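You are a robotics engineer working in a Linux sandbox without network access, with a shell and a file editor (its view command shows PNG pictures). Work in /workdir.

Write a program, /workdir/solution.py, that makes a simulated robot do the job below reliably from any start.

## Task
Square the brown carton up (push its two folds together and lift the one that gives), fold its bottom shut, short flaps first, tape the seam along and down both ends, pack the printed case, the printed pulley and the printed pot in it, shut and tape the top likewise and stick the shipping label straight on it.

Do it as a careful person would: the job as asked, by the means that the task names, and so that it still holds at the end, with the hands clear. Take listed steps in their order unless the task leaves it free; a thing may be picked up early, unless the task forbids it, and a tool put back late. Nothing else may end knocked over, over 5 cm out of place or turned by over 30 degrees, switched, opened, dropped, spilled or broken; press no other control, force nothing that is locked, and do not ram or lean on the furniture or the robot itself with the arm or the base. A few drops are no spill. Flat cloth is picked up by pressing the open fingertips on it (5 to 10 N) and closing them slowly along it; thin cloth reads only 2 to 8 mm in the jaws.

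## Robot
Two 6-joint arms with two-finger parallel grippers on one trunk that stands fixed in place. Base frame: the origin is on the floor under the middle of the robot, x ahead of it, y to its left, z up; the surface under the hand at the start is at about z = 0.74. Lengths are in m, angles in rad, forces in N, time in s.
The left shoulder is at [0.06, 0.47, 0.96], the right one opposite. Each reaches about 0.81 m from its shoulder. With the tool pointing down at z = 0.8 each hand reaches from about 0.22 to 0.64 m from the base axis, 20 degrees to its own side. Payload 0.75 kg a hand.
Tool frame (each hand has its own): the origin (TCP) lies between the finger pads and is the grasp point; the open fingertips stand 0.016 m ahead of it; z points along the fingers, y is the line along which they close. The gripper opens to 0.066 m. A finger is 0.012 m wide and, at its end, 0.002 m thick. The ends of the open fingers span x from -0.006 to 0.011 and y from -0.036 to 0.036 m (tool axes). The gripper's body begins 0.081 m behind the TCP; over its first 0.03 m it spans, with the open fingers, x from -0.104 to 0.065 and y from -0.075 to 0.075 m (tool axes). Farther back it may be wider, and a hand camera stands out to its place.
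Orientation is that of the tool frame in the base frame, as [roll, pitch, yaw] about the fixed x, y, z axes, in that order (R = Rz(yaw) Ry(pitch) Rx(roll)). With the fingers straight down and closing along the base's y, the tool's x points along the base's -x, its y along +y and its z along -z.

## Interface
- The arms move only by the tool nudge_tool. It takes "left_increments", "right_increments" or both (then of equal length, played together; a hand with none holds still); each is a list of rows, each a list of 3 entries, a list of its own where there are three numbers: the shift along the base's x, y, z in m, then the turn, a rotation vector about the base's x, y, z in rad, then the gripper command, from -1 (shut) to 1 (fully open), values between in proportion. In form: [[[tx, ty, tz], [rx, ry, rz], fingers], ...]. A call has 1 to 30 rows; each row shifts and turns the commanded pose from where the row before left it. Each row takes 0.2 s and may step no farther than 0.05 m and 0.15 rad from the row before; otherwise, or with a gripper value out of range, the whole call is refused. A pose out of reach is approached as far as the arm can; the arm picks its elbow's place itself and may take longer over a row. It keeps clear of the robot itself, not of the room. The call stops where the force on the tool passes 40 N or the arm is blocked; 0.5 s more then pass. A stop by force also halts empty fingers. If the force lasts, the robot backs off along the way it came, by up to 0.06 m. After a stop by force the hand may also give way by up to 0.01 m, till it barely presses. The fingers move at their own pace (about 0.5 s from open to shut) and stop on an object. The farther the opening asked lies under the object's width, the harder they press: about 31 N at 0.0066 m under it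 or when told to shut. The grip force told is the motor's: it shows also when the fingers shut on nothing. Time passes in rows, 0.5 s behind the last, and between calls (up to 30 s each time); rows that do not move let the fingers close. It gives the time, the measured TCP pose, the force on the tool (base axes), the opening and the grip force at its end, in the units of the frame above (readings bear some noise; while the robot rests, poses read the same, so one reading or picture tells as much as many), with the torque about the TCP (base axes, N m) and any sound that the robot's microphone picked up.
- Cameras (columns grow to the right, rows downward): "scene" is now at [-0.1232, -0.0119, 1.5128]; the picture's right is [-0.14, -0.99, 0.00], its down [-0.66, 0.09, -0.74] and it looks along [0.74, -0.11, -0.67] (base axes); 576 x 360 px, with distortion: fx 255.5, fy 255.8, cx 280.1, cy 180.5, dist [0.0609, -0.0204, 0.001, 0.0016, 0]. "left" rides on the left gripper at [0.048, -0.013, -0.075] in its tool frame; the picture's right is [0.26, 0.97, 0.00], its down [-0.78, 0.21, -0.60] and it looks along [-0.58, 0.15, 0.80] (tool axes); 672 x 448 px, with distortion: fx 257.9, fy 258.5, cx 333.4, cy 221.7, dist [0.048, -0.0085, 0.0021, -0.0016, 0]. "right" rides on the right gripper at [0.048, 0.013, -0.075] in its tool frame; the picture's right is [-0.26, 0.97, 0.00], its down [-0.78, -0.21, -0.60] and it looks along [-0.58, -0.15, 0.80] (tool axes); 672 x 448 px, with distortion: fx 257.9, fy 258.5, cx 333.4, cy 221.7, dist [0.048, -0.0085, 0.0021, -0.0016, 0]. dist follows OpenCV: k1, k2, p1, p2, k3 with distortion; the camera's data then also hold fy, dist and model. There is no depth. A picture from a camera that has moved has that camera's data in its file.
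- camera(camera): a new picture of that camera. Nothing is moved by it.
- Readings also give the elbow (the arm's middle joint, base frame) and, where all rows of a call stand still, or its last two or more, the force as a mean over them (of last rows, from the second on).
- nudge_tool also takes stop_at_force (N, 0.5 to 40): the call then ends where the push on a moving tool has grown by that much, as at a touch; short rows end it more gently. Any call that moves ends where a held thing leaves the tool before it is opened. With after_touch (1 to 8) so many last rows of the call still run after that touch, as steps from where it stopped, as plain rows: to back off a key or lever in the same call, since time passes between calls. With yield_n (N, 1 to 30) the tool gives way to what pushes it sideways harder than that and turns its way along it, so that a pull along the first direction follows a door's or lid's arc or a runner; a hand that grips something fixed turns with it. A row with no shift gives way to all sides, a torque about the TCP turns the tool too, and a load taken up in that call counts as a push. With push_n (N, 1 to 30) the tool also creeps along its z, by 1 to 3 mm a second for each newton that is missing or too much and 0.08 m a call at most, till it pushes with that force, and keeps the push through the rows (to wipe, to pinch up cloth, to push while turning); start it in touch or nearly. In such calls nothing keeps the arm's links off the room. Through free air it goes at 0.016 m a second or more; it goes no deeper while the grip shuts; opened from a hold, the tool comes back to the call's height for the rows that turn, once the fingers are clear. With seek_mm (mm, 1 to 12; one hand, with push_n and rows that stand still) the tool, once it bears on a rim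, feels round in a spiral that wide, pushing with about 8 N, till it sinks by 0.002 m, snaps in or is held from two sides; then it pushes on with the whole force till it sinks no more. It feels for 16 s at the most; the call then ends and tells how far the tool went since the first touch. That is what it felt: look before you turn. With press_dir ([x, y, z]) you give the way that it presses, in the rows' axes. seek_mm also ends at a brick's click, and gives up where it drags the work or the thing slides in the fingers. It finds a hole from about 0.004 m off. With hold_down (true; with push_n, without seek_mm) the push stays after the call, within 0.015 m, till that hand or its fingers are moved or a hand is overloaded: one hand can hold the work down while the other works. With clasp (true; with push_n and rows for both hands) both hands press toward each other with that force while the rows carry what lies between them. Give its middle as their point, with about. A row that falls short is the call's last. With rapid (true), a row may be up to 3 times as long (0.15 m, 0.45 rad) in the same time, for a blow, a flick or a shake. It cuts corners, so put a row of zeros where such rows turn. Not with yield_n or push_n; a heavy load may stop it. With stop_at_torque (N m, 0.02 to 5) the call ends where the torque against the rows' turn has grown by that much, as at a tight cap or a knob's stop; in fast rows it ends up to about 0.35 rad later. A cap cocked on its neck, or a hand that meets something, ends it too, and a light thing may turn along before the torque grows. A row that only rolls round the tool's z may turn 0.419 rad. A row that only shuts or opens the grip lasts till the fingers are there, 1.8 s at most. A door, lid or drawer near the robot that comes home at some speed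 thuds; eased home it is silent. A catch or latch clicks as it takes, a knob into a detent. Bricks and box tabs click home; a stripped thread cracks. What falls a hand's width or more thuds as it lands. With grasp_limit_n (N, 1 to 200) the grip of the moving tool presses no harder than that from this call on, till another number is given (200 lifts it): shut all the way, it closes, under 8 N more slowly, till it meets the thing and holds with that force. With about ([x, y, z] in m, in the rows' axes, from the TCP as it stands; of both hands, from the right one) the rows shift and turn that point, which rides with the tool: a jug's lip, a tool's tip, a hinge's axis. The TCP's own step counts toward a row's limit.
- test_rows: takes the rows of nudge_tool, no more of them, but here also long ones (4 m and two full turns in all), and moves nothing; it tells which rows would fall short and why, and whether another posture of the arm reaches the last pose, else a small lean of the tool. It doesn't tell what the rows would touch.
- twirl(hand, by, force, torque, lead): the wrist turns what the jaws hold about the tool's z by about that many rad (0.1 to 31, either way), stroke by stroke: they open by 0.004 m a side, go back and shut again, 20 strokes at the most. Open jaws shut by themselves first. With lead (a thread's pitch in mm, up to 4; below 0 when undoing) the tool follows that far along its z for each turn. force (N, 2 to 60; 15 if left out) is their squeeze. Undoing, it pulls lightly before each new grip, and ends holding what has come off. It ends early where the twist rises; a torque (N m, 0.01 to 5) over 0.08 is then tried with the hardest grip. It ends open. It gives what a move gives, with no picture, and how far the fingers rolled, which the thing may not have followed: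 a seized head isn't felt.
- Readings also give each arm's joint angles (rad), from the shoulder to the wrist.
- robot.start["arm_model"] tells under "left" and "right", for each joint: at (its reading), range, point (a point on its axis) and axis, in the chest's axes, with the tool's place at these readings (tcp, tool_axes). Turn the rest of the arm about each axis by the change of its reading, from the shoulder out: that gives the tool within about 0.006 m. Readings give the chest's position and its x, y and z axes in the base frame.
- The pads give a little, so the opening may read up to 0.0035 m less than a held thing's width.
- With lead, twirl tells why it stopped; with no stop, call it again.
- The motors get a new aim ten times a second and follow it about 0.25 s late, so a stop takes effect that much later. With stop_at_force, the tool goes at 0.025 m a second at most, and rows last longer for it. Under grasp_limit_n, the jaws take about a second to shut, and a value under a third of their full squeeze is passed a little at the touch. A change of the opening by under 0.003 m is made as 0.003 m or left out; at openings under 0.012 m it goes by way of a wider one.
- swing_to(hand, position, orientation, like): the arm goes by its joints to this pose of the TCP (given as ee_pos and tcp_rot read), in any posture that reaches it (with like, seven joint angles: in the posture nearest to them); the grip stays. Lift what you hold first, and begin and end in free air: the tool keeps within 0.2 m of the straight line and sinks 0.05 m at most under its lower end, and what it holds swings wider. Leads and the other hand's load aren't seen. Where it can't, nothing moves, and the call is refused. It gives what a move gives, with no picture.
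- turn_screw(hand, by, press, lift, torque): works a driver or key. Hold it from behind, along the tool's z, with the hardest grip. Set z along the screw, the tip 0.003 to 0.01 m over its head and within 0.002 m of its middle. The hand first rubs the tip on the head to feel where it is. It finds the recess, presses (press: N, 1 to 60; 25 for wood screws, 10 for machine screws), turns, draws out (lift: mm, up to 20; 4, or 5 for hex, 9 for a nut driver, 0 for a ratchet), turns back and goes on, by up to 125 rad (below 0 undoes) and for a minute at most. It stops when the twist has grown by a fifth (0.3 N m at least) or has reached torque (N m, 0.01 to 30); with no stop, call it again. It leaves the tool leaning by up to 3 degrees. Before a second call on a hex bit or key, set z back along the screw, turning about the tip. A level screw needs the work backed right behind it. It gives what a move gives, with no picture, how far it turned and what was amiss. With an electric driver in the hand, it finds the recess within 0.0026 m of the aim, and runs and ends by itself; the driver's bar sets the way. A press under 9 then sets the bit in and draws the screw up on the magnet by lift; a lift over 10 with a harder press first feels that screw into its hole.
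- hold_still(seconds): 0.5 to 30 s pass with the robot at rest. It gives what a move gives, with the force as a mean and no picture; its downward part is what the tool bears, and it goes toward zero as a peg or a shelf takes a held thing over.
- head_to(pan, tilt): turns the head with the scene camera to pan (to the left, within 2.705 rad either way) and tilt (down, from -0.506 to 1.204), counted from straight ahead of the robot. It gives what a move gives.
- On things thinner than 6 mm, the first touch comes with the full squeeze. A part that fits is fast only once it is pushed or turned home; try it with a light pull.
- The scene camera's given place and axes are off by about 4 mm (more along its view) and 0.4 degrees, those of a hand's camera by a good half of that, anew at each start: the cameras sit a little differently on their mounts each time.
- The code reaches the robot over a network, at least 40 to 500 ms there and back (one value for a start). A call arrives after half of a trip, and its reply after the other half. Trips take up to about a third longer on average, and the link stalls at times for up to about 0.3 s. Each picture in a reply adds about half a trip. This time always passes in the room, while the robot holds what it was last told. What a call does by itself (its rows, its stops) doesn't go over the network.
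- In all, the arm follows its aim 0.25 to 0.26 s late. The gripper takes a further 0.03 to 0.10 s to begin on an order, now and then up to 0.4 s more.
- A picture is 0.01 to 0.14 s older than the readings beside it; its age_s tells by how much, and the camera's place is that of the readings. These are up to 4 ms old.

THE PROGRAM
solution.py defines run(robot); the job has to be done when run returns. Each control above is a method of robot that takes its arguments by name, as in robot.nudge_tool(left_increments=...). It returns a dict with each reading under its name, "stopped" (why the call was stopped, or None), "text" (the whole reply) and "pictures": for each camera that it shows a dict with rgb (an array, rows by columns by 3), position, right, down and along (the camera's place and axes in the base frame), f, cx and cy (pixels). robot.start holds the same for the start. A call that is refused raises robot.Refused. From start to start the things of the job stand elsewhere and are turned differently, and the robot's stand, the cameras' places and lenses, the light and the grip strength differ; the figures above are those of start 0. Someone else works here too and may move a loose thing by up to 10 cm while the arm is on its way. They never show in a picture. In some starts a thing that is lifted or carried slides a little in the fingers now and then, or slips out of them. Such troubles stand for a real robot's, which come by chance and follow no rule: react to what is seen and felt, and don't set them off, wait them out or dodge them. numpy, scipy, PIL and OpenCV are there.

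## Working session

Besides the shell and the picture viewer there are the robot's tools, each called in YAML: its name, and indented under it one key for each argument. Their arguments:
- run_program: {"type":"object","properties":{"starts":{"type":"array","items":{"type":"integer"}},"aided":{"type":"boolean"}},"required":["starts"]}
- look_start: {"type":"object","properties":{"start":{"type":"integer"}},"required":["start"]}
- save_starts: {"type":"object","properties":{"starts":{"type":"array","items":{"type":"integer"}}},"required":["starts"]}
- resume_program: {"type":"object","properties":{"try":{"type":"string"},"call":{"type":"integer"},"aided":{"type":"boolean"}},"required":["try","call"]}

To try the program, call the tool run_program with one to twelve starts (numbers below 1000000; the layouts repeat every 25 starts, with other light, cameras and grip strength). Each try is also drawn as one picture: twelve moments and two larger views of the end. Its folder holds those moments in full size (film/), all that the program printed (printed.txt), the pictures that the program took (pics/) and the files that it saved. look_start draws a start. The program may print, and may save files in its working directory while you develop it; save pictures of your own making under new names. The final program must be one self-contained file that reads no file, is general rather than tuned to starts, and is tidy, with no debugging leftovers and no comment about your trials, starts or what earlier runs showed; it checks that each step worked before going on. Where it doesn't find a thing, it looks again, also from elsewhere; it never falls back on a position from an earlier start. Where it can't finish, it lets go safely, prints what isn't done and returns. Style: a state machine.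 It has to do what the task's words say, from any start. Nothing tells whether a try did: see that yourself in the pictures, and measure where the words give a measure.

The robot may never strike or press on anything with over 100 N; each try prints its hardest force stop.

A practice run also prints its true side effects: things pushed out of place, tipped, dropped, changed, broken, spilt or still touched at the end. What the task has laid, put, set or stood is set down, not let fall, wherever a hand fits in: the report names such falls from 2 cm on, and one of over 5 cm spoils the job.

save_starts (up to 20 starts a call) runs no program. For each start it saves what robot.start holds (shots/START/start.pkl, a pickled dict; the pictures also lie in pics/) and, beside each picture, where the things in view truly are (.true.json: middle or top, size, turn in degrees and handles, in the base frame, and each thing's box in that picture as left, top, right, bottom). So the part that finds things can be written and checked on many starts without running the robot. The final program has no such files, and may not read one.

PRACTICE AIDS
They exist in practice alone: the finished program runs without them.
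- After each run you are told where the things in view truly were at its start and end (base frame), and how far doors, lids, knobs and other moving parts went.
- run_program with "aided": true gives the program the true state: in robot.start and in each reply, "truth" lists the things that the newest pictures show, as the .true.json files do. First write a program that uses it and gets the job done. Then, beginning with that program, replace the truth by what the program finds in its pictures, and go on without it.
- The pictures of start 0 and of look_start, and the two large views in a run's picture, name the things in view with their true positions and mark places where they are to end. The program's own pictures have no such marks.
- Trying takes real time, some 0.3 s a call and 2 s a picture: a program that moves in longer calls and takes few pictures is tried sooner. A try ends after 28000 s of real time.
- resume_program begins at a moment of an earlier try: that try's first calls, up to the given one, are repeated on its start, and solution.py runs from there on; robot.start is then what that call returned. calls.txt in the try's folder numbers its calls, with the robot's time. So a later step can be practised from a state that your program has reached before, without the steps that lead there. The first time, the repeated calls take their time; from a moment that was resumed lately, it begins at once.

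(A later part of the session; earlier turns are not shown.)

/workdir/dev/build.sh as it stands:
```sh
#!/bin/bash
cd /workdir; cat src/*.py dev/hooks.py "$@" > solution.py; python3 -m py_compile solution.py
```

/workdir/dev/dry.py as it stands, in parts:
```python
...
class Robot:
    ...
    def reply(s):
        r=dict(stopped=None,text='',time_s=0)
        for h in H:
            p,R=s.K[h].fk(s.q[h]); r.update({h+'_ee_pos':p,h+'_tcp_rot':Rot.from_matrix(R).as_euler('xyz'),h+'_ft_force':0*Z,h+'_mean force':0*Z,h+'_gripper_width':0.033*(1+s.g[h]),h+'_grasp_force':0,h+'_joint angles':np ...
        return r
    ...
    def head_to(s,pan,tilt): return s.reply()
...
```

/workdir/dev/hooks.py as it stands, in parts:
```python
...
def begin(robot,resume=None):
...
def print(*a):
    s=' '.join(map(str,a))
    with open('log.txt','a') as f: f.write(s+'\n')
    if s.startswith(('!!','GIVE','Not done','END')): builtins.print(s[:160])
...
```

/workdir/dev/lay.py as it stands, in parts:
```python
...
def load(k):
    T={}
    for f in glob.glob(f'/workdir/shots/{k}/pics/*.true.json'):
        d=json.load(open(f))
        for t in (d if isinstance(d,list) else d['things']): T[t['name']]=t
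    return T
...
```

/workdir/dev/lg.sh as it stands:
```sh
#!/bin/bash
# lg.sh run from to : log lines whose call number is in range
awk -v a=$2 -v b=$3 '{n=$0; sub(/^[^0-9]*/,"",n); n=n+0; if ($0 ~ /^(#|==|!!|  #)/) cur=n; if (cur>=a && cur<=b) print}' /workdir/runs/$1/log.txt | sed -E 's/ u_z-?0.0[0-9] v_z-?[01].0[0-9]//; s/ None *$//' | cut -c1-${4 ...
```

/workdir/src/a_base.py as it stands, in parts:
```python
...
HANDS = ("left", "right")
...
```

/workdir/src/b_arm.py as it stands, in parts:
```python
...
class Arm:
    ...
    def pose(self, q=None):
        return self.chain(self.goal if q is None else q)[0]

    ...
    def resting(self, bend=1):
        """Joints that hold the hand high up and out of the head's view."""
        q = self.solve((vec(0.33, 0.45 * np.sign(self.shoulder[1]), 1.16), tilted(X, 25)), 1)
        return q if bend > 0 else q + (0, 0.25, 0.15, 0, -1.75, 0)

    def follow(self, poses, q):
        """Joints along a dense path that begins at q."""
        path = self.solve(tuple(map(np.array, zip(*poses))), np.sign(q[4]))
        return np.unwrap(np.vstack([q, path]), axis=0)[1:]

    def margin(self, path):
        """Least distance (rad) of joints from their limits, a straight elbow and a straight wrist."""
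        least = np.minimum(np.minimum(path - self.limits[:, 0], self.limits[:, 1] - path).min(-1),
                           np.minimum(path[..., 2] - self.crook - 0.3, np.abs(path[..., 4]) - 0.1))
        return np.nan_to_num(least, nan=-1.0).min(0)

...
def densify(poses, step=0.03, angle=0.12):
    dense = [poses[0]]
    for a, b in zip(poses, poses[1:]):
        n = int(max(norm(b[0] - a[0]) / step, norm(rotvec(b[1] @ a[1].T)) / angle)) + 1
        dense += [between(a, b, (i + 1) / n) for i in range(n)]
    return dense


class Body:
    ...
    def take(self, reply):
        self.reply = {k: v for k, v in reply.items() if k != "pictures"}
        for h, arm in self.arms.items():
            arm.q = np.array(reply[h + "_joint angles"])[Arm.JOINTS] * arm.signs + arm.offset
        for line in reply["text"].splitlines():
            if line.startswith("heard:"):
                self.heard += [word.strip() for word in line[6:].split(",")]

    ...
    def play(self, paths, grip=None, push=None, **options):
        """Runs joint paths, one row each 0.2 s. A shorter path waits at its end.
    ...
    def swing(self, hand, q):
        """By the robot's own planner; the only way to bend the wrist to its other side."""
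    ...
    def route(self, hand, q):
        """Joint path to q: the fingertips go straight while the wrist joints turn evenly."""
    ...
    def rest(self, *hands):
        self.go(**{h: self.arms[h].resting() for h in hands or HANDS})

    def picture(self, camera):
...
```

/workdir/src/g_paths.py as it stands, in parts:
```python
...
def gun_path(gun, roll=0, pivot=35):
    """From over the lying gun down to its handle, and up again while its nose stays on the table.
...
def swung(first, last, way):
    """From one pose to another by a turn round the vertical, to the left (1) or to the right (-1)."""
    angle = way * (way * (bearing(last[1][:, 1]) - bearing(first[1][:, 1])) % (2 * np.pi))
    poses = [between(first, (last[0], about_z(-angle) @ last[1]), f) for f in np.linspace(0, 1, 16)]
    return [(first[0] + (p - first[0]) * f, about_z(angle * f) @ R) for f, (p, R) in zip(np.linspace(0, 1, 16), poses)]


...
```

run_program:
  starts: [0,1,2,3,4,5]
  aided: true

```text
start 0: the program ran to its end; ended at 384 s after 204 calls; force stops 0; side effects: pc gun is still touched; picture: runs/105_start0/film.png
truly, at the start (base frame, m): brown carton middle [0.429, -0.052, 0.742], turned -85.0 degrees; printed case middle [0.451, 0.305, 0.763], turned -118.0 degrees; brown carton inside top [0.385, -0.055, 0.818], turned -85.0 degrees; printed pulley middle [0.53, 0.253, 0.764], turned -124.0 degrees; printed pot middle [0.609, 0.201, 0.769], turned -124.0 degrees; shipping label middle [0.61, -0.303, 0.815], turned -103.0 degrees; brown carton left bottom flap middle [0.342, -0.023, 0.748], turned to 0.0 degrees (shut 90.0, open 0.0); brown carton back bottom flap middle [0.352, -0.208, 0.751], turned to 0.0 degrees (shut 90.0, open 0.0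); brown carton left wall middle [0.426, -0.017, 0.748], turned to 2.0 degrees (shut 90.0, open 0.0); brown carton front bottom flap middle [0.341, -0.059, 0.742], turned to 0.0 degrees (shut 90.0, open 0.0); parts board middle [0.53, 0.253, 0.744], turned -124.0 degrees; brown carton back wall middle [0.441, -0.201, 0.751], turned to 178.0 degrees (shut 90.0, open 0.0); brown carton left top flap middle [0.511, -0.01, 0.748], turned to 0.0 degrees (shut 90.0, open 0.0); brown carton front top flap middle [0.518, -0.045, 0.742], turned to 0.0 degrees (shut 90.0, open 0.0); brown carton back top flap middle [0.53, -0.194, 0.751], turned to 0.0 degrees (shut 90.0, open 0.0)
truly, at the end (base frame, m): brown carton middle [0.367, -0.12, 0.866], turned -25.0 degrees; printed case middle [0.451, 0.305, 0.763], turned -118.0 degrees; brown carton inside top [0.399, -0.051, 0.911], turned -25.0 degrees; printed pulley middle [0.53, 0.253, 0.764], turned -124.0 degrees; printed pot middle [0.609, 0.201, 0.769], turned -124.0 degrees; shipping label middle [0.61, -0.303, 0.815], turned -103.0 degrees; red tape gun middle [0.249, 0.021, 1.237], turned -18.0 degrees; brown carton left bottom flap middle [0.334, -0.021, 0.91], turned to 95.2 degrees (shut 90.0, open 0.0); brown carton front bottom flap middle [0.383, -0.086, 0.917], turned to 90.5 degrees (shut 90.0, open 0.0); brown carton back bottom flap middle [0.42, -0.018, 0.917], turned to 90.5 degrees (shut 90.0, open 0.0); brown carton left wall middle [0.3, -0.004, 0.866], turned to 88.0 degrees (shut 90.0, open 0.0)
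truly, parts that move: brown carton left bottom flap turns from 90 (shut) to 0 (open) degrees: 0 at the start, 0 to 172 on the way, 95.2 at the end; brown carton back bottom flap turns from 90 (shut) to 0 (open) degrees: 0 at the start, -9 to 90.6 on the way, 90.5 at the end; brown carton left wall turns from 90 (shut) to 0 (open) degrees: 2 at the start, 2 to 135 on the way, 88 at the end; brown carton front bottom flap turns from 90 (shut) to 0 (open) degrees: 0 at the start, -9.7 to 90.7 on the way, 90.5 at the end; brown carton back wall turns from 90 (shut) to 0 (open) degrees: 178 at the start, 45 to 178 on the way, 92 at the end; brown carton left top flap turns from 90 (shut) to 0 (open) degrees: 0 at the start, 0 to 0 on the way, 0 at the end; brown carton front top flap turns from 90 (shut) to 0 (open) degrees: 0 at the start, -1.5 to 4 on the way, 0.7 at the end; brown carton back top flap turns from 90 (shut) to 0 (open) degrees: 0 at the start, -0.8 to 4.4 on the way, 0.5 at the end
!! FAILED 188 put_gun the right arm cannot follow its path
!! FAILED 192 put_gun the right arm cannot follow its path
!! FAILED 196 put_gun the right arm cannot follow its path
!! FAILED 200 put_gun the right arm cannot follow its path
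!! FAILED 204 put_gun the right arm cannot follow its path
GIVE UP recover
END None

start 1: the program ran to its end; ended at 292 s after 166 calls; force stops 0; side effects: none; picture: runs/105_start1/film.png
truly, at the start (base frame, m): brown carton middle [0.452, -0.015, 0.742], turned -88.0 degrees; printed case middle [0.542, 0.395, 0.763], turned -153.0 degrees; brown carton inside top [0.407, -0.016, 0.818], turned -88.0 degrees; printed pulley middle [0.576, 0.306, 0.764], turned -159.0 degrees; printed pot middle [0.609, 0.218, 0.769], turned -159.0 degrees; shipping label middle [0.654, -0.294, 0.815], turned -97.0 degrees; brown carton back bottom flap middle [0.368, -0.168, 0.751], turned to 0.0 degrees (shut 90.0, open 0.0); brown carton back wall middle [0.457, -0.165, 0.751], turned to 178.0 degrees (shut 90.0, open 0.0); brown carton front bottom flap middle [0.363, -0.018, 0.742], turned to 0.0 degrees (shut 90.0, open 0.0); brown carton left bottom flap middle [0.366, 0.017, 0.748], turned to 0.0 degrees (shut 90.0, open 0.0); brown carton left wall middle [0.451, 0.02, 0.748], turned to 2.0 degrees (shut 90.0, open 0.0); parts board middle [0.576, 0.306, 0.744], turned -159.0 degrees; brown carton back top flap middle [0.546, -0.162, 0.751], turned to 0.0 degrees (shut 90.0, open 0.0); brown carton left top flap middle [0.535, 0.023, 0.748], turned to 0.0 degrees (shut 90.0, open 0.0); brown carton front top flap middle [0.541, -0.012, 0.742], turned to 0.0 degrees (shut 90.0, open 0.0)
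truly, at the end (base frame, m): brown carton middle [0.381, -0.094, 0.866], turned -6.0 degrees; printed case middle [0.542, 0.395, 0.763], turned -153.0 degrees; brown carton inside top [0.389, -0.017, 0.911], turned -6.0 degrees; printed pulley middle [0.576, 0.306, 0.764], turned -159.0 degrees; printed pot middle [0.609, 0.218, 0.769], turned -159.0 degrees; shipping label middle [0.654, -0.294, 0.815], turned -97.0 degrees; brown carton front bottom flap middle [0.381, -0.093, 0.955], turned to 0.9 degrees (shut 90.0, open 0.0); red tape gun middle [0.487, -0.476, 0.769], turned -1.0 degrees
truly, parts that move: brown carton back bottom flap turns from 90 (shut) to 0 (open) degrees: 0 at the start, -6.9 to 0.3 on the way, -0.8 at the end; brown carton back wall turns from 90 (shut) to 0 (open) degrees: 178 at the start, 45 to 178 on the way, 108.2 at the end; brown carton front bottom flap turns from 90 (shut) to 0 (open) degrees: 0 at the start, 0 to 0.9 on the way, 0.9 at the end; brown carton left bottom flap turns from 90 (shut) to 0 (open) degrees: 0 at the start, -1.2 to 0.7 on the way, -0.4 at the end; brown carton left wall turns from 90 (shut) to 0 (open) degrees: 2 at the start, 2 to 135 on the way, 71.8 at the end; brown carton back top flap turns from 90 (shut) to 0 (open) degrees: 0 at the start, -0.1 to 0.5 on the way, 0.5 at the end; brown carton left top flap turns from 90 (shut) to 0 (open) degrees: 0 at the start, 0 to 0 on the way, 0 at the end; brown carton front top flap turns from 90 (shut) to 0 (open) degrees: 0 at the start, 0 to 1.4 on the way, 0.6 at the end
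GIVE UP place_open
END None

start 2: the program ran to its end; ended at 177 s after 114 calls; force stops 0; side effects: none; picture: runs/105_start2/film.png
truly, at the start (base frame, m): brown carton middle [0.49, 0.021, 0.742], turned -107.0 degrees; printed case middle [0.532, 0.338, 0.763], turned -109.0 degrees; brown carton inside top [0.448, 0.034, 0.818], turned -107.0 degrees; printed pulley middle [0.618, 0.297, 0.764], turned -115.0 degrees; printed pot middle [0.704, 0.256, 0.769], turned -115.0 degrees; shipping label middle [0.664, -0.221, 0.815], turned -66.0 degrees; brown carton back bottom flap middle [0.361, -0.096, 0.751], turned to 0.0 degrees (shut 90.0, open 0.0); brown carton back wall middle [0.446, -0.122, 0.751], turned to 178.0 degrees (shut 90.0, open 0.0); brown carton front bottom flap middle [0.405, 0.047, 0.742], turned to 0.0 degrees (shut 90.0, open 0.0); brown carton left bottom flap middle [0.42, 0.08, 0.748], turned to 0.0 degrees (shut 90.0, open 0.0); brown carton back top flap middle [0.53, -0.149, 0.751], turned to 0.0 degrees (shut 90.0, open 0.0); parts board middle [0.618, 0.297, 0.744], turned -115.0 degrees; brown carton left wall middle [0.501, 0.054, 0.748], turned to 2.0 degrees (shut 90.0, open 0.0); brown carton front top flap middle [0.575, -0.005, 0.742], turned to 0.0 degrees (shut 90.0, open 0.0); brown carton left top flap middle [0.582, 0.029, 0.748], turned to 0.0 degrees (shut 90.0, open 0.0); red tape gun middle [0.465, -0.415, 0.769], turned 0.0 degrees
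truly, at the end (base frame, m): brown carton middle [0.429, -0.093, 0.742], turned -105.0 degrees; printed case middle [0.532, 0.338, 0.763], turned -109.0 degrees; printed pulley middle [0.618, 0.297, 0.764], turned -115.0 degrees; printed pot middle [0.704, 0.256, 0.769], turned -115.0 degrees; shipping label middle [0.664, -0.221, 0.815], turned -66.0 degrees; brown carton right wall middle [0.396, -0.213, 0.817], turned to 80.4 degrees (shut 90.0, open 0.0); red tape gun middle [0.465, -0.415, 0.769], turned 0.0 degrees; brown carton right bottom flap middle [0.314, -0.19, 0.817], turned to -0.0 degrees (shut 90.0, open 0.0); brown carton right top flap middle [0.478, -0.235, 0.817], turned to -0.0 degrees (shut 90.0, open 0.0); brown carton back wall middle [0.423, -0.117, 0.893], turned to 99.6 degrees (shut 90.0, open 0.0); brown carton back bottom flap middle [0.337, -0.094, 0.893], turned to 0.0 degrees (shut 90.0, open 0.0); brown carton back top flap middle [0.508, -0.141, 0.893], turned to 0.0 degrees (shut 90.0, open 0.0)
truly, parts that move: brown carton back bottom flap turns from 90 (shut) to 0 (open) degrees: 0 at the start, 0 to 0 on the way, 0 at the end; brown carton back wall turns from 90 (shut) to 0 (open) degrees: 178 at the start, 45 to 178 on the way, 99.6 at the end; brown carton front bottom flap turns from 90 (shut) to 0 (open) degrees: 0 at the start, 0 to 0.1 on the way, 0.1 at the end; brown carton left bottom flap turns from 90 (shut) to 0 (open) degrees: 0 at the start, 0 to 0 on the way, 0 at the end; brown carton back top flap turns from 90 (shut) to 0 (open) degrees: 0 at the start, 0 to 0 on the way, 0 at the end; brown carton left wall turns from 90 (shut) to 0 (open) degrees: 2 at the start, 2 to 135 on the way, 80.4 at the end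; brown carton front top flap turns from 90 (shut) to 0 (open) degrees: 0 at the start, 0 to 0 on the way, 0 at the end; brown carton left top flap turns from 90 (shut) to 0 (open) degrees: 0 at the start, 0 to 0 on the way, 0 at the end
!! FAILED 69 stand_up it found no way there; nothing moved
!! FAILED 79 stand_up it found no way there; nothing moved
!! FAILED 89 stand_up it found no way there; nothing moved
!! FAILED 99 stand_up it found no way there; nothing moved
!! FAILED 109 stand_up it found no way there; nothing moved
GIVE UP recover
END None

start 3: the program ran to its end; ended at 156 s after 101 calls; force stops 0; side effects: none; picture: runs/105_start3/film.png
truly, at the start (base frame, m): brown carton middle [0.469, 0.002, 0.742], turned -108.0 degrees; printed case middle [0.505, 0.244, 0.763], turned 46.0 degrees; brown carton inside top [0.426, 0.015, 0.818], turned -108.0 degrees; printed pulley middle [0.444, 0.317, 0.764], turned 40.0 degrees; printed pot middle [0.383, 0.389, 0.769], turned 40.0 degrees; shipping label middle [0.625, -0.279, 0.815], turned -83.0 degrees; parts board middle [0.444, 0.317, 0.744], turned 40.0 degrees; brown carton back bottom flap middle [0.338, -0.114, 0.751], turned to 0.0 degrees (shut 90.0, open 0.0); brown carton back wall middle [0.423, -0.141, 0.751], turned to 178.0 degrees (shut 90.0, open 0.0); brown carton left bottom flap middle [0.398, 0.061, 0.748], turned to 0.0 degrees (shut 90.0, open 0.0); brown carton front bottom flap middle [0.384, 0.029, 0.742], turned to 0.0 degrees (shut 90.0, open 0.0); brown carton left wall middle [0.479, 0.035, 0.748], turned to 2.0 degrees (shut 90.0, open 0.0); brown carton back top flap middle [0.507, -0.168, 0.751], turned to 0.0 degrees (shut 90.0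, open 0.0); brown carton front top flap middle [0.553, -0.026, 0.742], turned to 0.0 degrees (shut 90.0, open 0.0); brown carton left top flap middle [0.56, 0.009, 0.748], turned to 0.0 degrees (shut 90.0, open 0.0); label feeder middle [0.651, -0.276, 0.777], turned -83.0 degrees
truly, at the end (base frame, m): brown carton middle [0.427, -0.111, 0.742], turned -107.0 degrees; printed case middle [0.505, 0.244, 0.763], turned 46.0 degrees; printed pulley middle [0.444, 0.317, 0.764], turned 40.0 degrees; printed pot middle [0.383, 0.389, 0.769], turned 40.0 degrees; shipping label middle [0.625, -0.279, 0.815], turned -83.0 degrees; brown carton right wall middle [0.39, -0.229, 0.818], turned to 81.3 degrees (shut 90.0, open 0.0); red tape gun middle [0.44, -0.474, 0.769], turned 10.0 degrees; brown carton right bottom flap middle [0.309, -0.203, 0.817], turned to -0.0 degrees (shut 90.0, open 0.0); brown carton right top flap middle [0.471, -0.254, 0.817], turned to -0.0 degrees (shut 90.0, open 0.0); brown carton back wall middle [0.421, -0.133, 0.894], turned to 98.7 degrees (shut 90.0, open 0.0); brown carton back bottom flap middle [0.336, -0.106, 0.894], turned to 0.0 degrees (shut 90.0, open 0.0); brown carton back top flap middle [0.505, -0.16, 0.894], turned to 0.0 degrees (shut 90.0, open 0.0)
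truly, parts that move: brown carton back bottom flap turns from 90 (shut) to 0 (open) degrees: 0 at the start, 0 to 0 on the way, 0 at the end; brown carton back wall turns from 90 (shut) to 0 (open) degrees: 178 at the start, 45 to 178 on the way, 98.7 at the end; brown carton left bottom flap turns from 90 (shut) to 0 (open) degrees: 0 at the start, 0 to 0 on the way, 0 at the end; brown carton front bottom flap turns from 90 (shut) to 0 (open) degrees: 0 at the start, 0 to 0.1 on the way, 0.1 at the end; brown carton left wall turns from 90 (shut) to 0 (open) degrees: 2 at the start, 2 to 135 on the way, 81.3 at the end; brown carton back top flap turns from 90 (shut) to 0 (open) degrees: 0 at the start, 0 to 0 on the way, 0 at the end; brown carton front top flap turns from 90 (shut) to 0 (open) degrees: 0 at the start, 0 to 0.2 on the way, 0.2 at the end; brown carton left top flap turns from 90 (shut) to 0 (open) degrees: 0 at the start, 0 to 0 on the way, 0 at the end
!! FAILED 56 stand_up it found no way there; nothing moved
!! FAILED 66 stand_up it found no way there; nothing moved
!! FAILED 76 stand_up it found no way there; nothing moved
!! FAILED 86 stand_up it found no way there; nothing moved
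!! FAILED 96 stand_up it found no way there; nothing moved
GIVE UP recover
END None

start 4: the program ran to its end; ended at 159 s after 104 calls; force stops 0; side effects: none; picture: runs/105_start4/film.png
truly, at the start (base frame, m): brown carton middle [0.431, -0.067, 0.742], turned -106.0 degrees; printed case middle [0.461, 0.16, 0.763], turned -84.0 degrees; brown carton inside top [0.388, -0.055, 0.818], turned -106.0 degrees; printed pulley middle [0.556, 0.16, 0.764], turned -90.0 degrees; printed pot middle [0.651, 0.16, 0.769], turned -90.0 degrees; shipping label middle [0.61, -0.289, 0.815], turned -94.0 degrees; brown carton back wall middle [0.39, -0.211, 0.751], turned to 178.0 degrees (shut 90.0, open 0.0); brown carton back bottom flap middle [0.305, -0.187, 0.751], turned to 0.0 degrees (shut 90.0, open 0.0); brown carton back top flap middle [0.476, -0.235, 0.751], turned to 0.0 degrees (shut 90.0, open 0.0); brown carton left bottom flap middle [0.358, -0.01, 0.748], turned to 0.0 degrees (shut 90.0, open 0.0); brown carton front bottom flap middle [0.345, -0.043, 0.742], turned to 0.0 degrees (shut 90.0, open 0.0); brown carton left wall middle [0.44, -0.033, 0.748], turned to 2.0 degrees (shut 90.0, open 0.0); brown carton front top flap middle [0.516, -0.091, 0.742], turned to 0.0 degrees (shut 90.0, open 0.0); brown carton left top flap middle [0.522, -0.056, 0.748], turned to 0.0 degrees (shut 90.0, open 0.0); parts board middle [0.556, 0.16, 0.744], turned -90.0 degrees; label feeder middle [0.636, -0.291, 0.777], turned -94.0 degrees
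truly, at the end (base frame, m): brown carton middle [0.403, -0.15, 0.742], turned -105.0 degrees; printed case middle [0.461, 0.16, 0.763], turned -84.0 degrees; printed pulley middle [0.556, 0.16, 0.764], turned -90.0 degrees; printed pot middle [0.651, 0.16, 0.769], turned -90.0 degrees; shipping label middle [0.61, -0.289, 0.815], turned -94.0 degrees; brown carton back wall middle [0.396, -0.174, 0.893], turned to 99.8 degrees (shut 90.0, open 0.0); brown carton right top flap middle [0.452, -0.292, 0.817], turned to -0.0 degrees (shut 90.0, open 0.0); brown carton back top flap middle [0.482, -0.198, 0.893], turned to 0.0 degrees (shut 90.0, open 0.0); brown carton right bottom flap middle [0.288, -0.248, 0.817], turned to -0.0 degrees (shut 90.0, open 0.0); brown carton back bottom flap middle [0.31, -0.151, 0.893], turned to 0.0 degrees (shut 90.0, open 0.0); red tape gun middle [0.456, -0.481, 0.769], turned -2.0 degrees
truly, parts that move: brown carton back wall turns from 90 (shut) to 0 (open) degrees: 178 at the start, 45 to 178 on the way, 99.8 at the end; brown carton back bottom flap turns from 90 (shut) to 0 (open) degrees: 0 at the start, 0 to 0 on the way, 0 at the end; brown carton back top flap turns from 90 (shut) to 0 (open) degrees: 0 at the start, 0 to 0 on the way, 0 at the end; brown carton left bottom flap turns from 90 (shut) to 0 (open) degrees: 0 at the start, 0 to 0 on the way, 0 at the end; brown carton front bottom flap turns from 90 (shut) to 0 (open) degrees: 0 at the start, 0 to 0.1 on the way, 0.1 at the end; brown carton left wall turns from 90 (shut) to 0 (open) degrees: 2 at the start, 2 to 135 on the way, 80.2 at the end; brown carton front top flap turns from 90 (shut) to 0 (open) degrees: 0 at the start, 0 to 0.1 on the way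, 0.1 at the end; brown carton left top flap turns from 90 (shut) to 0 (open) degrees: 0 at the start, 0 to 0 on the way, 0 at the end
!! FAILED 59 stand_up it found no way there; nothing moved
!! FAILED 69 stand_up it found no way there; nothing moved
!! FAILED 79 stand_up it found no way there; nothing moved
!! FAILED 89 stand_up it found no way there; nothing moved
!! FAILED 99 stand_up it found no way there; nothing moved
GIVE UP recover
END None

start 5: the program ran to its end; ended at 200 s after 115 calls; force stops 0; side effects: none; picture: runs/105_start5/film.png
truly, at the start (base frame, m): brown carton middle [0.377, 0.071, 0.742], turned -113.0 degrees; printed case middle [0.564, 0.456, 0.763], turned 137.0 degrees; brown carton inside top [0.335, 0.088, 0.818], turned -113.0 degrees; printed pulley middle [0.493, 0.394, 0.764], turned 131.0 degrees; printed pot middle [0.422, 0.331, 0.769], turned 131.0 degrees; shipping label middle [0.565, -0.132, 0.815], turned -97.0 degrees; brown carton back wall middle [0.318, -0.067, 0.751], turned to 178.0 degrees (shut 90.0, open 0.0); brown carton left wall middle [0.39, 0.103, 0.748], turned to 2.0 degrees (shut 90.0, open 0.0); brown carton back top flap middle [0.4, -0.102, 0.751], turned to 0.0 degrees (shut 90.0, open 0.0); brown carton back bottom flap middle [0.237, -0.033, 0.751], turned to 0.0 degrees (shut 90.0, open 0.0); brown carton front top flap middle [0.458, 0.036, 0.742], turned to 0.0 degrees (shut 90.0, open 0.0); brown carton front bottom flap middle [0.295, 0.105, 0.742], turned to 0.0 degrees (shut 90.0, open 0.0); brown carton left top flap middle [0.469, 0.07, 0.748], turned to 0.0 degrees (shut 90.0, open 0.0); brown carton left bottom flap middle [0.312, 0.136, 0.748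], turned to 0.0 degrees (shut 90.0, open 0.0); label feeder middle [0.591, -0.136, 0.777], turned -97.0 degrees; parts board middle [0.493, 0.394, 0.744], turned 131.0 degrees
truly, at the end (base frame, m): brown carton middle [0.375, -0.052, 0.742], turned -105.0 degrees; printed case middle [0.564, 0.456, 0.763], turned 137.0 degrees; printed pulley middle [0.493, 0.394, 0.764], turned 131.0 degrees; printed pot middle [0.422, 0.331, 0.769], turned 131.0 degrees; shipping label middle [0.565, -0.132, 0.815], turned -97.0 degrees; red tape gun middle [0.454, -0.332, 0.769], turned 19.0 degrees; brown carton right top flap middle [0.427, -0.191, 0.818], turned to 0.0 degrees (shut 90.0, open 0.0)
truly, parts that move: brown carton back wall turns from 90 (shut) to 0 (open) degrees: 178 at the start, 45 to 178 on the way, 97.7 at the end; brown carton left wall turns from 90 (shut) to 0 (open) degrees: 2 at the start, 2 to 135 on the way, 82.3 at the end; brown carton back top flap turns from 90 (shut) to 0 (open) degrees: 0 at the start, 0 to 0 on the way, 0 at the end; brown carton back bottom flap turns from 90 (shut) to 0 (open) degrees: 0 at the start, 0 to 0 on the way, 0 at the end; brown carton front top flap turns from 90 (shut) to 0 (open) degrees: 0 at the start, 0 to 0.1 on the way, 0.1 at the end; brown carton front bottom flap turns from 90 (shut) to 0 (open) degrees: 0 at the start, 0 to 0.1 on the way, 0.1 at the end; brown carton left top flap turns from 90 (shut) to 0 (open) degrees: 0 at the start, 0 to 0 on the way, 0 at the end; brown carton left bottom flap turns from 90 (shut) to 0 (open) degrees: 0 at the start, 0 to 0 on the way, 0 at the end
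!! FAILED 70 stand_up it found no way there; nothing moved
!! FAILED 80 stand_up it found no way there; nothing moved
!! FAILED 90 stand_up it found no way there; nothing moved
!! FAILED 100 stand_up it found no way there; nothing moved
!! FAILED 110 stand_up it found no way there; nothing moved
GIVE UP recover
END None
```

```bash
cd /workdir && grep -h swing runs/104_start[0-3]/calls.txt | cut -c1-260; grep -h -B2 "REFUSED" runs/104_start0/log.txt | cut -c1-200; dev/lg.sh 105_start1 60 170 130 | grep -v "^  #" | head -60; dev/lg.sh 105_start0 170 195 150
```

```text
1 1.8 s swing_to
2 3.9 s swing_to
1 1.6 s swing_to
2 3.4 s swing_to
96 166.2 s swing_to
112 190.6 s swing_to
1 1.6 s swing_to
2 3.5 s swing_to
70 126.5 s swing_to
84 148.5 s swing_to
1 1.6 s swing_to
2 3.6 s swing_to
106 201.1 s swing_to
120 224.3 s swing_to
#63 check [-1  1  0] 0.23 0.455  T:[ 445 -139  817] y-87 s80
#65 0.0045 l:lag[ 3 -1  3] F[-1  5  4]  T:[ 445 -140  817] y-88 s78 B0/-0/1/-7
#66 lift l:lag[  2   1 -10] F[-1  0 -8]  T:[ 442 -138  866] y-88 s78 u_z-0.00 v_z-0.30
#67 lift l:lag[ 3  0 -4] F[-4 12 -2]  T:[ 435 -118  917] y-72 s78 u_z-0.00 v_z-0.58
#68 lift l:lag[  2   0 -10] F[ 0  0 -7]  T:[423 -88 912] y-50 s78 u_z0.00 v_z-0.86
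#69 lift l:lag[ 2  2 -8] F[  6 -12  -2]  T:[407 -52 888] y-25 s78
#70 lift l:lag[ 5  2 10] F[ 1 -2 14]  T:[410 -54 867] y-25 s79
#76 see C[407 -53]y-25s78 0.604  T:[409 -50 867] y-29 s90
== #76 t=141 place_open
#76 goal C[400 -60]y-25s78 1  T:[409 -50 867] y-29 s90
#82 check [-1  0  0] -0.211 0.497  T:[410 -55 866] y-25 s79
#90 see C[407 -34]y-14s78 0.633 
== #90 t=164 place_open
#90 goal C[400 -60]y-25s78 1 
#94 check [-2 -2  0] 1.99 0.571  T:[411 -37 866] y-12 s78
#102 see C[401 -40]y-14s78 0.458 
== #102 t=185 place_open
#102 goal C[400 -60]y-25s78 1 
#105 check [5 7 0] 5.08 0.507  T:[411 -32 866] y-8 s74
#113 see C[402 -37]y-14s78 0.429 
== #113 t=205 place_open
#113 goal C[400 -60]y-25s78 1 
#116 check [5 6 0] 4.2 0.482  T:[412 -26 866] y-7 s72
#124 see C[409 -35]y-15s78 0.398 
== #124 t=224 place_open
#124 goal C[400 -60]y-25s78 1 
#130 check [-1  6  0] 5.08 0.482  T:[413 -24 866] y-6 s72
#138 see C[402 -42]y-14s78 0.442 
== #138 t=247 place_open
#138 goal C[400 -60]y-25s78 1 
#144 check [3 8 0] 5.08 0.493  T:[410 -32 866] y-7 s73
#152 see C[403 -39]y-14s78 0.448 
== #152 t=269 place_open
#152 goal C[400 -60]y-25s78 1 
#158 check [3 7 0] 4.64 0.511  T:[413 -30 866] y-8 s73
#166 see C[406 -36]y-14s78 0.416 
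== #166 t=292 place_open
GIVE UP place_open
END
#170 [70 12] at[68  0 16] lack[-2  0  2] st-7 true[69  0 12] lean44 side0 yaw5 piv38
#171 [80 12] at[80  0 15] lack[-2  0  3] st-7 true[81 -1 11] lean44 side0 yaw4 piv37 rip
#172 [90 12] at[90  0 15] lack[-2  0  3] st-7 true[91  1 12] lean44 side-0 yaw5 piv38 rip
#173 [97 12] at[99  0 15] lack[-3  0  3] st-7 true[100   1  11] lean43 side-0 yaw5 piv38
#174 [104  12] at[105   0  16] lack[-3  0  4] st-7 true[106  -1  11] lean43 side0 yaw4 piv37
#175 [111  12] at[122  -3   4] lack[-10   2  -4] st-7 true[125  -3  -2] lean40 side0 yaw4 piv38
#176 [134 -24] at[139   4 -19] lack[-3  0 -3] st0 true[123   4 -11] lean49 side-1 yaw-2 piv37
#177 [130 -24] at[137   4 -27] lack[-8 -3 -1] st0 true[123   4 -20] lean48 side-1 yaw-2 piv38
#178 [126 -24] at[126  -1 -25] lack[-3 -2 -1] st0 true[123   0 -28] lean44 side-2 yaw-3 piv37 rip
#179 [126 -22] at[125  -1 -19] lack[-1 -2 -3] st0 true[126  -3 -23] lean43 side-4 yaw-8 piv35
#180 [126 -14] at[125   0 -12] lack[-1 -2 -4] st0 true[126  -3 -17] lean43 side-4 yaw-9 piv34 rip
#181 [126 -30] at[125   2 -26] lack[-1 -3 -7] st0 true[124  -2 -31] lean44 side-4 yaw-8 piv35 rip
  #182>> heard: snap
#182 [126 -44] at[125   3 -37] lack[ -1  -5 -11] st0 true[125  -3 -43] lean45 side-5 yaw-9 piv34 snap
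#183 [144 -44] at[143  -1 -47] lack[-1 -4 -9] st0 true[159  -7 -62] lean39 side-3 yaw-10 piv34
#185 off goal[144   0  92] read[143   1  96] true[153   7  86] lean26 side-3 yaw-2 piv40 C[-5  9]y0
== #185 t=355 put_gun
!! FAILED 188 put_gun the right arm cannot follow its path
== #188 t=362 recover
== #189 t=364 put_gun
!! FAILED 192 put_gun the right arm cannot follow its path
== #192 t=368 recover
== #193 t=369 put_gun
```

```bash
cd /workdir && cat >> dev/off.py <<'E'
def undump(o):
    if isinstance(o,tuple) and len(o)==3 and isinstance(o[0],str) and o[0]=='obj':
        x=object.__new__(globals()[o[1]]); x.__dict__.update(undump(o[2])); return x
    if isinstance(o,dict): return {k:undump(v) for k,v in o.items()}
    if isinstance(o,(list,tuple)): return type(o)(undump(v) for v in o)
    return o
def ckjob(run,n):
    state,n,T,d=pickle.load(open(f'/workdir/runs/{run}/ck_{n}.pkl','rb')); j=undump(d); j.T=T; return j
E
cat > /tmp/t.py <<'E'
exec(open('/workdir/dev/off.py').read())
j=ckjob('105_start0',185); a=j.body.arms['right']; print(j.gun_home,j.roll_side,j.hold.pivot,a.goal)
path = gun_path(j.gun_home, j.roll_side, j.hold.pivot)
P=swung(path[-1], j.hold.pose(j.carton, (-0.15, 0, 0.07), 0), j.roll_side)[::-1]
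Q=a.follow(densify([a.pose()]+P),a.goal)
for q in Q[::3]: print(q,a.margin(q[None]).round(2))
E
OMP_NUM_THREADS=1 python3 /tmp/t.py
```

```text
(array([ 0.48, -0.51,  0.77]), 5.796013751765669e-05) 1.0 38.62157866546459 [ 1.53  0.21  1.14 -0.76  1.1   0.24]
[ 1.53  0.21  1.14 -0.76  1.1   0.24] 0.64
[ 1.29  0.11  1.27 -0.51  0.93  0.08] 0.77
[ 1.03  0.1   1.27 -0.16  0.85 -0.21] 0.75
[ 0.78  0.18  1.15  0.19  0.92 -0.49] 0.65
[ 0.57  0.38  0.86  0.43  1.11 -0.63] 0.36
[ 0.45  0.47  0.72  0.47  1.19 -0.59] 0.23
[ 0.46  0.21  1.16  0.26  0.96 -0.36] 0.66
[ 0.47  0.07  1.38 -0.01  0.88  0.  ] 0.78
[ 0.49 -0.02  1.51 -0.27  0.92  0.39] 0.82
[ 0.51 -0.05  1.58 -0.46  1.02  0.72] 0.92
[ 0.5  -0.06  1.6  -0.57  1.17  0.98] 1.03
[ 0.47 -0.04  1.6  -0.62  1.31  1.21] 0.88
[ 0.43  0.    1.57 -0.62  1.45  1.4 ] 0.75
[ 0.37  0.05  1.52 -0.59  1.58  1.58] 0.62
[ 0.29  0.1   1.47 -0.55  1.69  1.75] 0.51
[ 0.21  0.14  1.42 -0.48  1.79  1.94] 0.41
[ 0.13  0.19  1.36 -0.4   1.87  2.13] 0.33
[ 0.06  0.22  1.32 -0.32  1.93  2.33] 0.27
[-0.01  0.24  1.29 -0.22  1.97  2.56] 0.23
[-0.08  0.24  1.27 -0.12  1.98  2.8 ] 0.22
```

```bash
cd /workdir && cat >> /tmp/t.py <<'E'
print('--')
Q=a.follow(densify(path[::-1]),Q[-1])
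for q in Q[::2]: print(q,a.margin(q[None]).round(2))
E
OMP_NUM_THREADS=1 python3 /tmp/t.py | sed -n '/--/,$p'; dev/lg.sh 105_start0 118 135 150 | grep -i "gun\|=="
```

```text
--
[-0.11  0.24  1.28 -0.06  1.97  2.97] 0.09
[-0.11  0.24  1.44 -0.06  1.8   2.98] 0.08
[-0.11  0.28  1.57 -0.06  1.64  2.99] 0.07
[-0.12  0.26  1.7  -0.04  1.44  2.99] 0.07
[-0.13  0.18  1.87 -0.02  1.17  2.97] 0.09
[-0.14  0.19  1.99  0.    0.97  2.95] 0.1
[-0.14  0.27  2.03  0.    0.84  2.95] 0.1
[-0.14  0.38  2.06  0.    0.7   2.95] 0.1
[-0.14  0.38  2.06  0.    0.71  2.95] 0.1
[-0.14  0.26  2.03  0.    0.86  2.95] 0.1
[-0.14  0.15  1.96  0.    1.04  2.95] 0.1
== #120 t=250 take_gun
#123 gun [ 5 -4  0] 0.00332 [0.485, -0.505, 0.769] 0
#127 gun [-3  1  0] -0.0566 [0.485, -0.505, 0.769] 0
#129 gun width 0.0223
```

```bash
cd /workdir && cat > /tmp/t.py <<'E'
exec(open('/workdir/dev/off.py').read())
for n in (185,188):
    j=ckjob('105_start0',n); a=j.body.arms['right']; print(j.gun_home,j.roll_side,j.hold.pivot,a.goal)
    path = gun_path(j.gun_home, j.roll_side, j.hold.pivot)
    P=swung(path[-1], j.hold.pose(j.carton, (-0.15, 0, 0.07), 0), j.roll_side)[::-1]
    Q=a.follow(densify([a.pose()]+P),a.goal); print(a.margin(Q), Q.min(0),Q.max(0))
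E
OMP_NUM_THREADS=1 python3 /tmp/t.py; sed -n 183,192p runs/105_start0/calls.txt
```

```text
(array([ 0.48, -0.51,  0.77]), 5.796013751765669e-05) 1.0 38.62157866546459 [ 1.53  0.21  1.14 -0.76  1.1   0.24]
-0.12243053516810298 [-0.11 -0.06  0.37 -0.76  0.85 -0.64] [1.53 0.66 1.6  0.52 1.98 2.97]
(array([ 0.48, -0.51,  0.77]), 5.796013751765669e-05) 1.0 38.62157866546459 [ 1.53  0.21  1.14 -0.76  1.1   0.24]
-0.12243053516810298 [-0.11 -0.06  0.37 -0.76  0.85 -0.64] [1.53 0.66 1.6  0.52 1.98 2.97]
183 351.4 s nudge_tool
184 354.9 s nudge_tool
185 355.2 s camera
186 357.1 s nudge_tool
187 358.1 s nudge_tool
188 362.2 s nudge_tool
189 363.5 s nudge_tool
190 365.0 s nudge_tool
191 366.0 s nudge_tool
192 367.7 s nudge_tool
```

```bash
cd /workdir && cat > /tmp/y.py <<'E'
def run(robot):
    j,st=begin(robot); b=j.body
    for h in HANDS: b.swing(h,b.arms[h].resting())
    b.take(b.robot.head_to(pan=0, tilt=0.85))
    for h in HANDS:
        a=b.arms[h]; q0=a.resting(); out=''
        for k,(d0,d1) in enumerate([((0,0,0,0,0,0),(0,0.25,0.15,0,-1.75,0)),((0,0,0,0,0,0),(0,0.75,-0.1,0,-1.75,0)),((0,0,0,0,0,0),(0,0.5,0.3,0,-1.85,0)),((0,0,0,0,0,0),(0,0.3,0.6,0,-1.85,0)),
               ((0,0.25,0.15,0,-1.1,0),(0,0.25,0.15,0,-1.75,0)),((0,0.25,0.3,0,-1.1,0),(0,0.25,0.5,0,-1.8,0)),((0,0.5,0.3,0,-1.1,0),(0,0.5,0.3,0,-1.8,0))]):
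            try:
                b.play({h:b.route(h,q0+d0)}); t=b.reply['time_s']; b.swing(h,q0+d1); out+=f' {k}:ok{b.reply["time_s"]-t:.0f}s'
                if k in(2,4): b.picture('scene')
                try: b.swing(h,q0+d0)
                except b.robot.Refused: out+='(back no)'; b.swing(h,q0)
            except (b.robot.Refused,Failed) as e: out+=f' {k}:no'
        b.rest(h); print('!!',h,out)
E
dev/build.sh /tmp/y.py
```

```text
(no output)
```

run_program:
  starts: [2]
  aided: true

```text
start 2: the program ran to its end; ended at 84 s after 49 calls; force stops 0; side effects: none; picture: runs/106_start2/film.png
truly, at the start (base frame, m): brown carton middle [0.49, 0.021, 0.742], turned -107.0 degrees; printed case middle [0.532, 0.338, 0.763], turned -109.0 degrees; brown carton inside top [0.448, 0.034, 0.818], turned -107.0 degrees; printed pulley middle [0.618, 0.297, 0.764], turned -115.0 degrees; printed pot middle [0.704, 0.256, 0.769], turned -115.0 degrees; shipping label middle [0.664, -0.221, 0.815], turned -66.0 degrees; brown carton back bottom flap middle [0.361, -0.096, 0.751], turned to 0.0 degrees (shut 90.0, open 0.0); brown carton back wall middle [0.446, -0.122, 0.751], turned to 178.0 degrees (shut 90.0, open 0.0); brown carton front bottom flap middle [0.405, 0.047, 0.742], turned to 0.0 degrees (shut 90.0, open 0.0); brown carton left bottom flap middle [0.42, 0.08, 0.748], turned to 0.0 degrees (shut 90.0, open 0.0); brown carton back top flap middle [0.53, -0.149, 0.751], turned to 0.0 degrees (shut 90.0, open 0.0); parts board middle [0.618, 0.297, 0.744], turned -115.0 degrees; brown carton left wall middle [0.501, 0.054, 0.748], turned to 2.0 degrees (shut 90.0, open 0.0); brown carton front top flap middle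 [0.575, -0.005, 0.742], turned to 0.0 degrees (shut 90.0, open 0.0); brown carton left top flap middle [0.582, 0.029, 0.748], turned to 0.0 degrees (shut 90.0, open 0.0); red tape gun middle [0.465, -0.415, 0.769], turned 0.0 degrees
truly, at the end (base frame, m): brown carton middle [0.49, 0.021, 0.742], turned -107.0 degrees; printed case middle [0.532, 0.338, 0.763], turned -109.0 degrees; brown carton inside top [0.448, 0.034, 0.818], turned -107.0 degrees; printed pulley middle [0.618, 0.297, 0.764], turned -115.0 degrees; printed pot middle [0.704, 0.256, 0.769], turned -115.0 degrees; shipping label middle [0.664, -0.221, 0.815], turned -66.0 degrees; red tape gun middle [0.465, -0.415, 0.769], turned 0.0 degrees
truly, parts that move: brown carton back bottom flap turns from 90 (shut) to 0 (open) degrees: 0 at the start, 0 to 0 on the way, 0 at the end; brown carton back wall turns from 90 (shut) to 0 (open) degrees: 178 at the start, 178 to 178 on the way, 178 at the end; brown carton front bottom flap turns from 90 (shut) to 0 (open) degrees: 0 at the start, 0 to 0 on the way, 0 at the end; brown carton left bottom flap turns from 90 (shut) to 0 (open) degrees: 0 at the start, 0 to 0 on the way, 0 at the end; brown carton back top flap turns from 90 (shut) to 0 (open) degrees: 0 at the start, 0 to 0 on the way, 0 at the end; brown carton left wall turns from 90 (shut) to 0 (open) degrees: 2 at the start, 2 to 2 on the way, 2 at the end; brown carton front top flap turns from 90 (shut) to 0 (open) degrees: 0 at the start, 0 to 0 on the way, 0 at the end; brown carton left top flap turns from 90 (shut) to 0 (open) degrees: 0 at the start, 0 to 0 on the way, 0 at the end
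!! left  0:no 1:ok3s 2:ok3s 3:ok3s 4:ok2s 5:ok2s 6:ok2s
!! right  0:no 1:ok3s 2:ok3s 3:ok3s 4:ok2s 5:ok2s 6:ok2s
```

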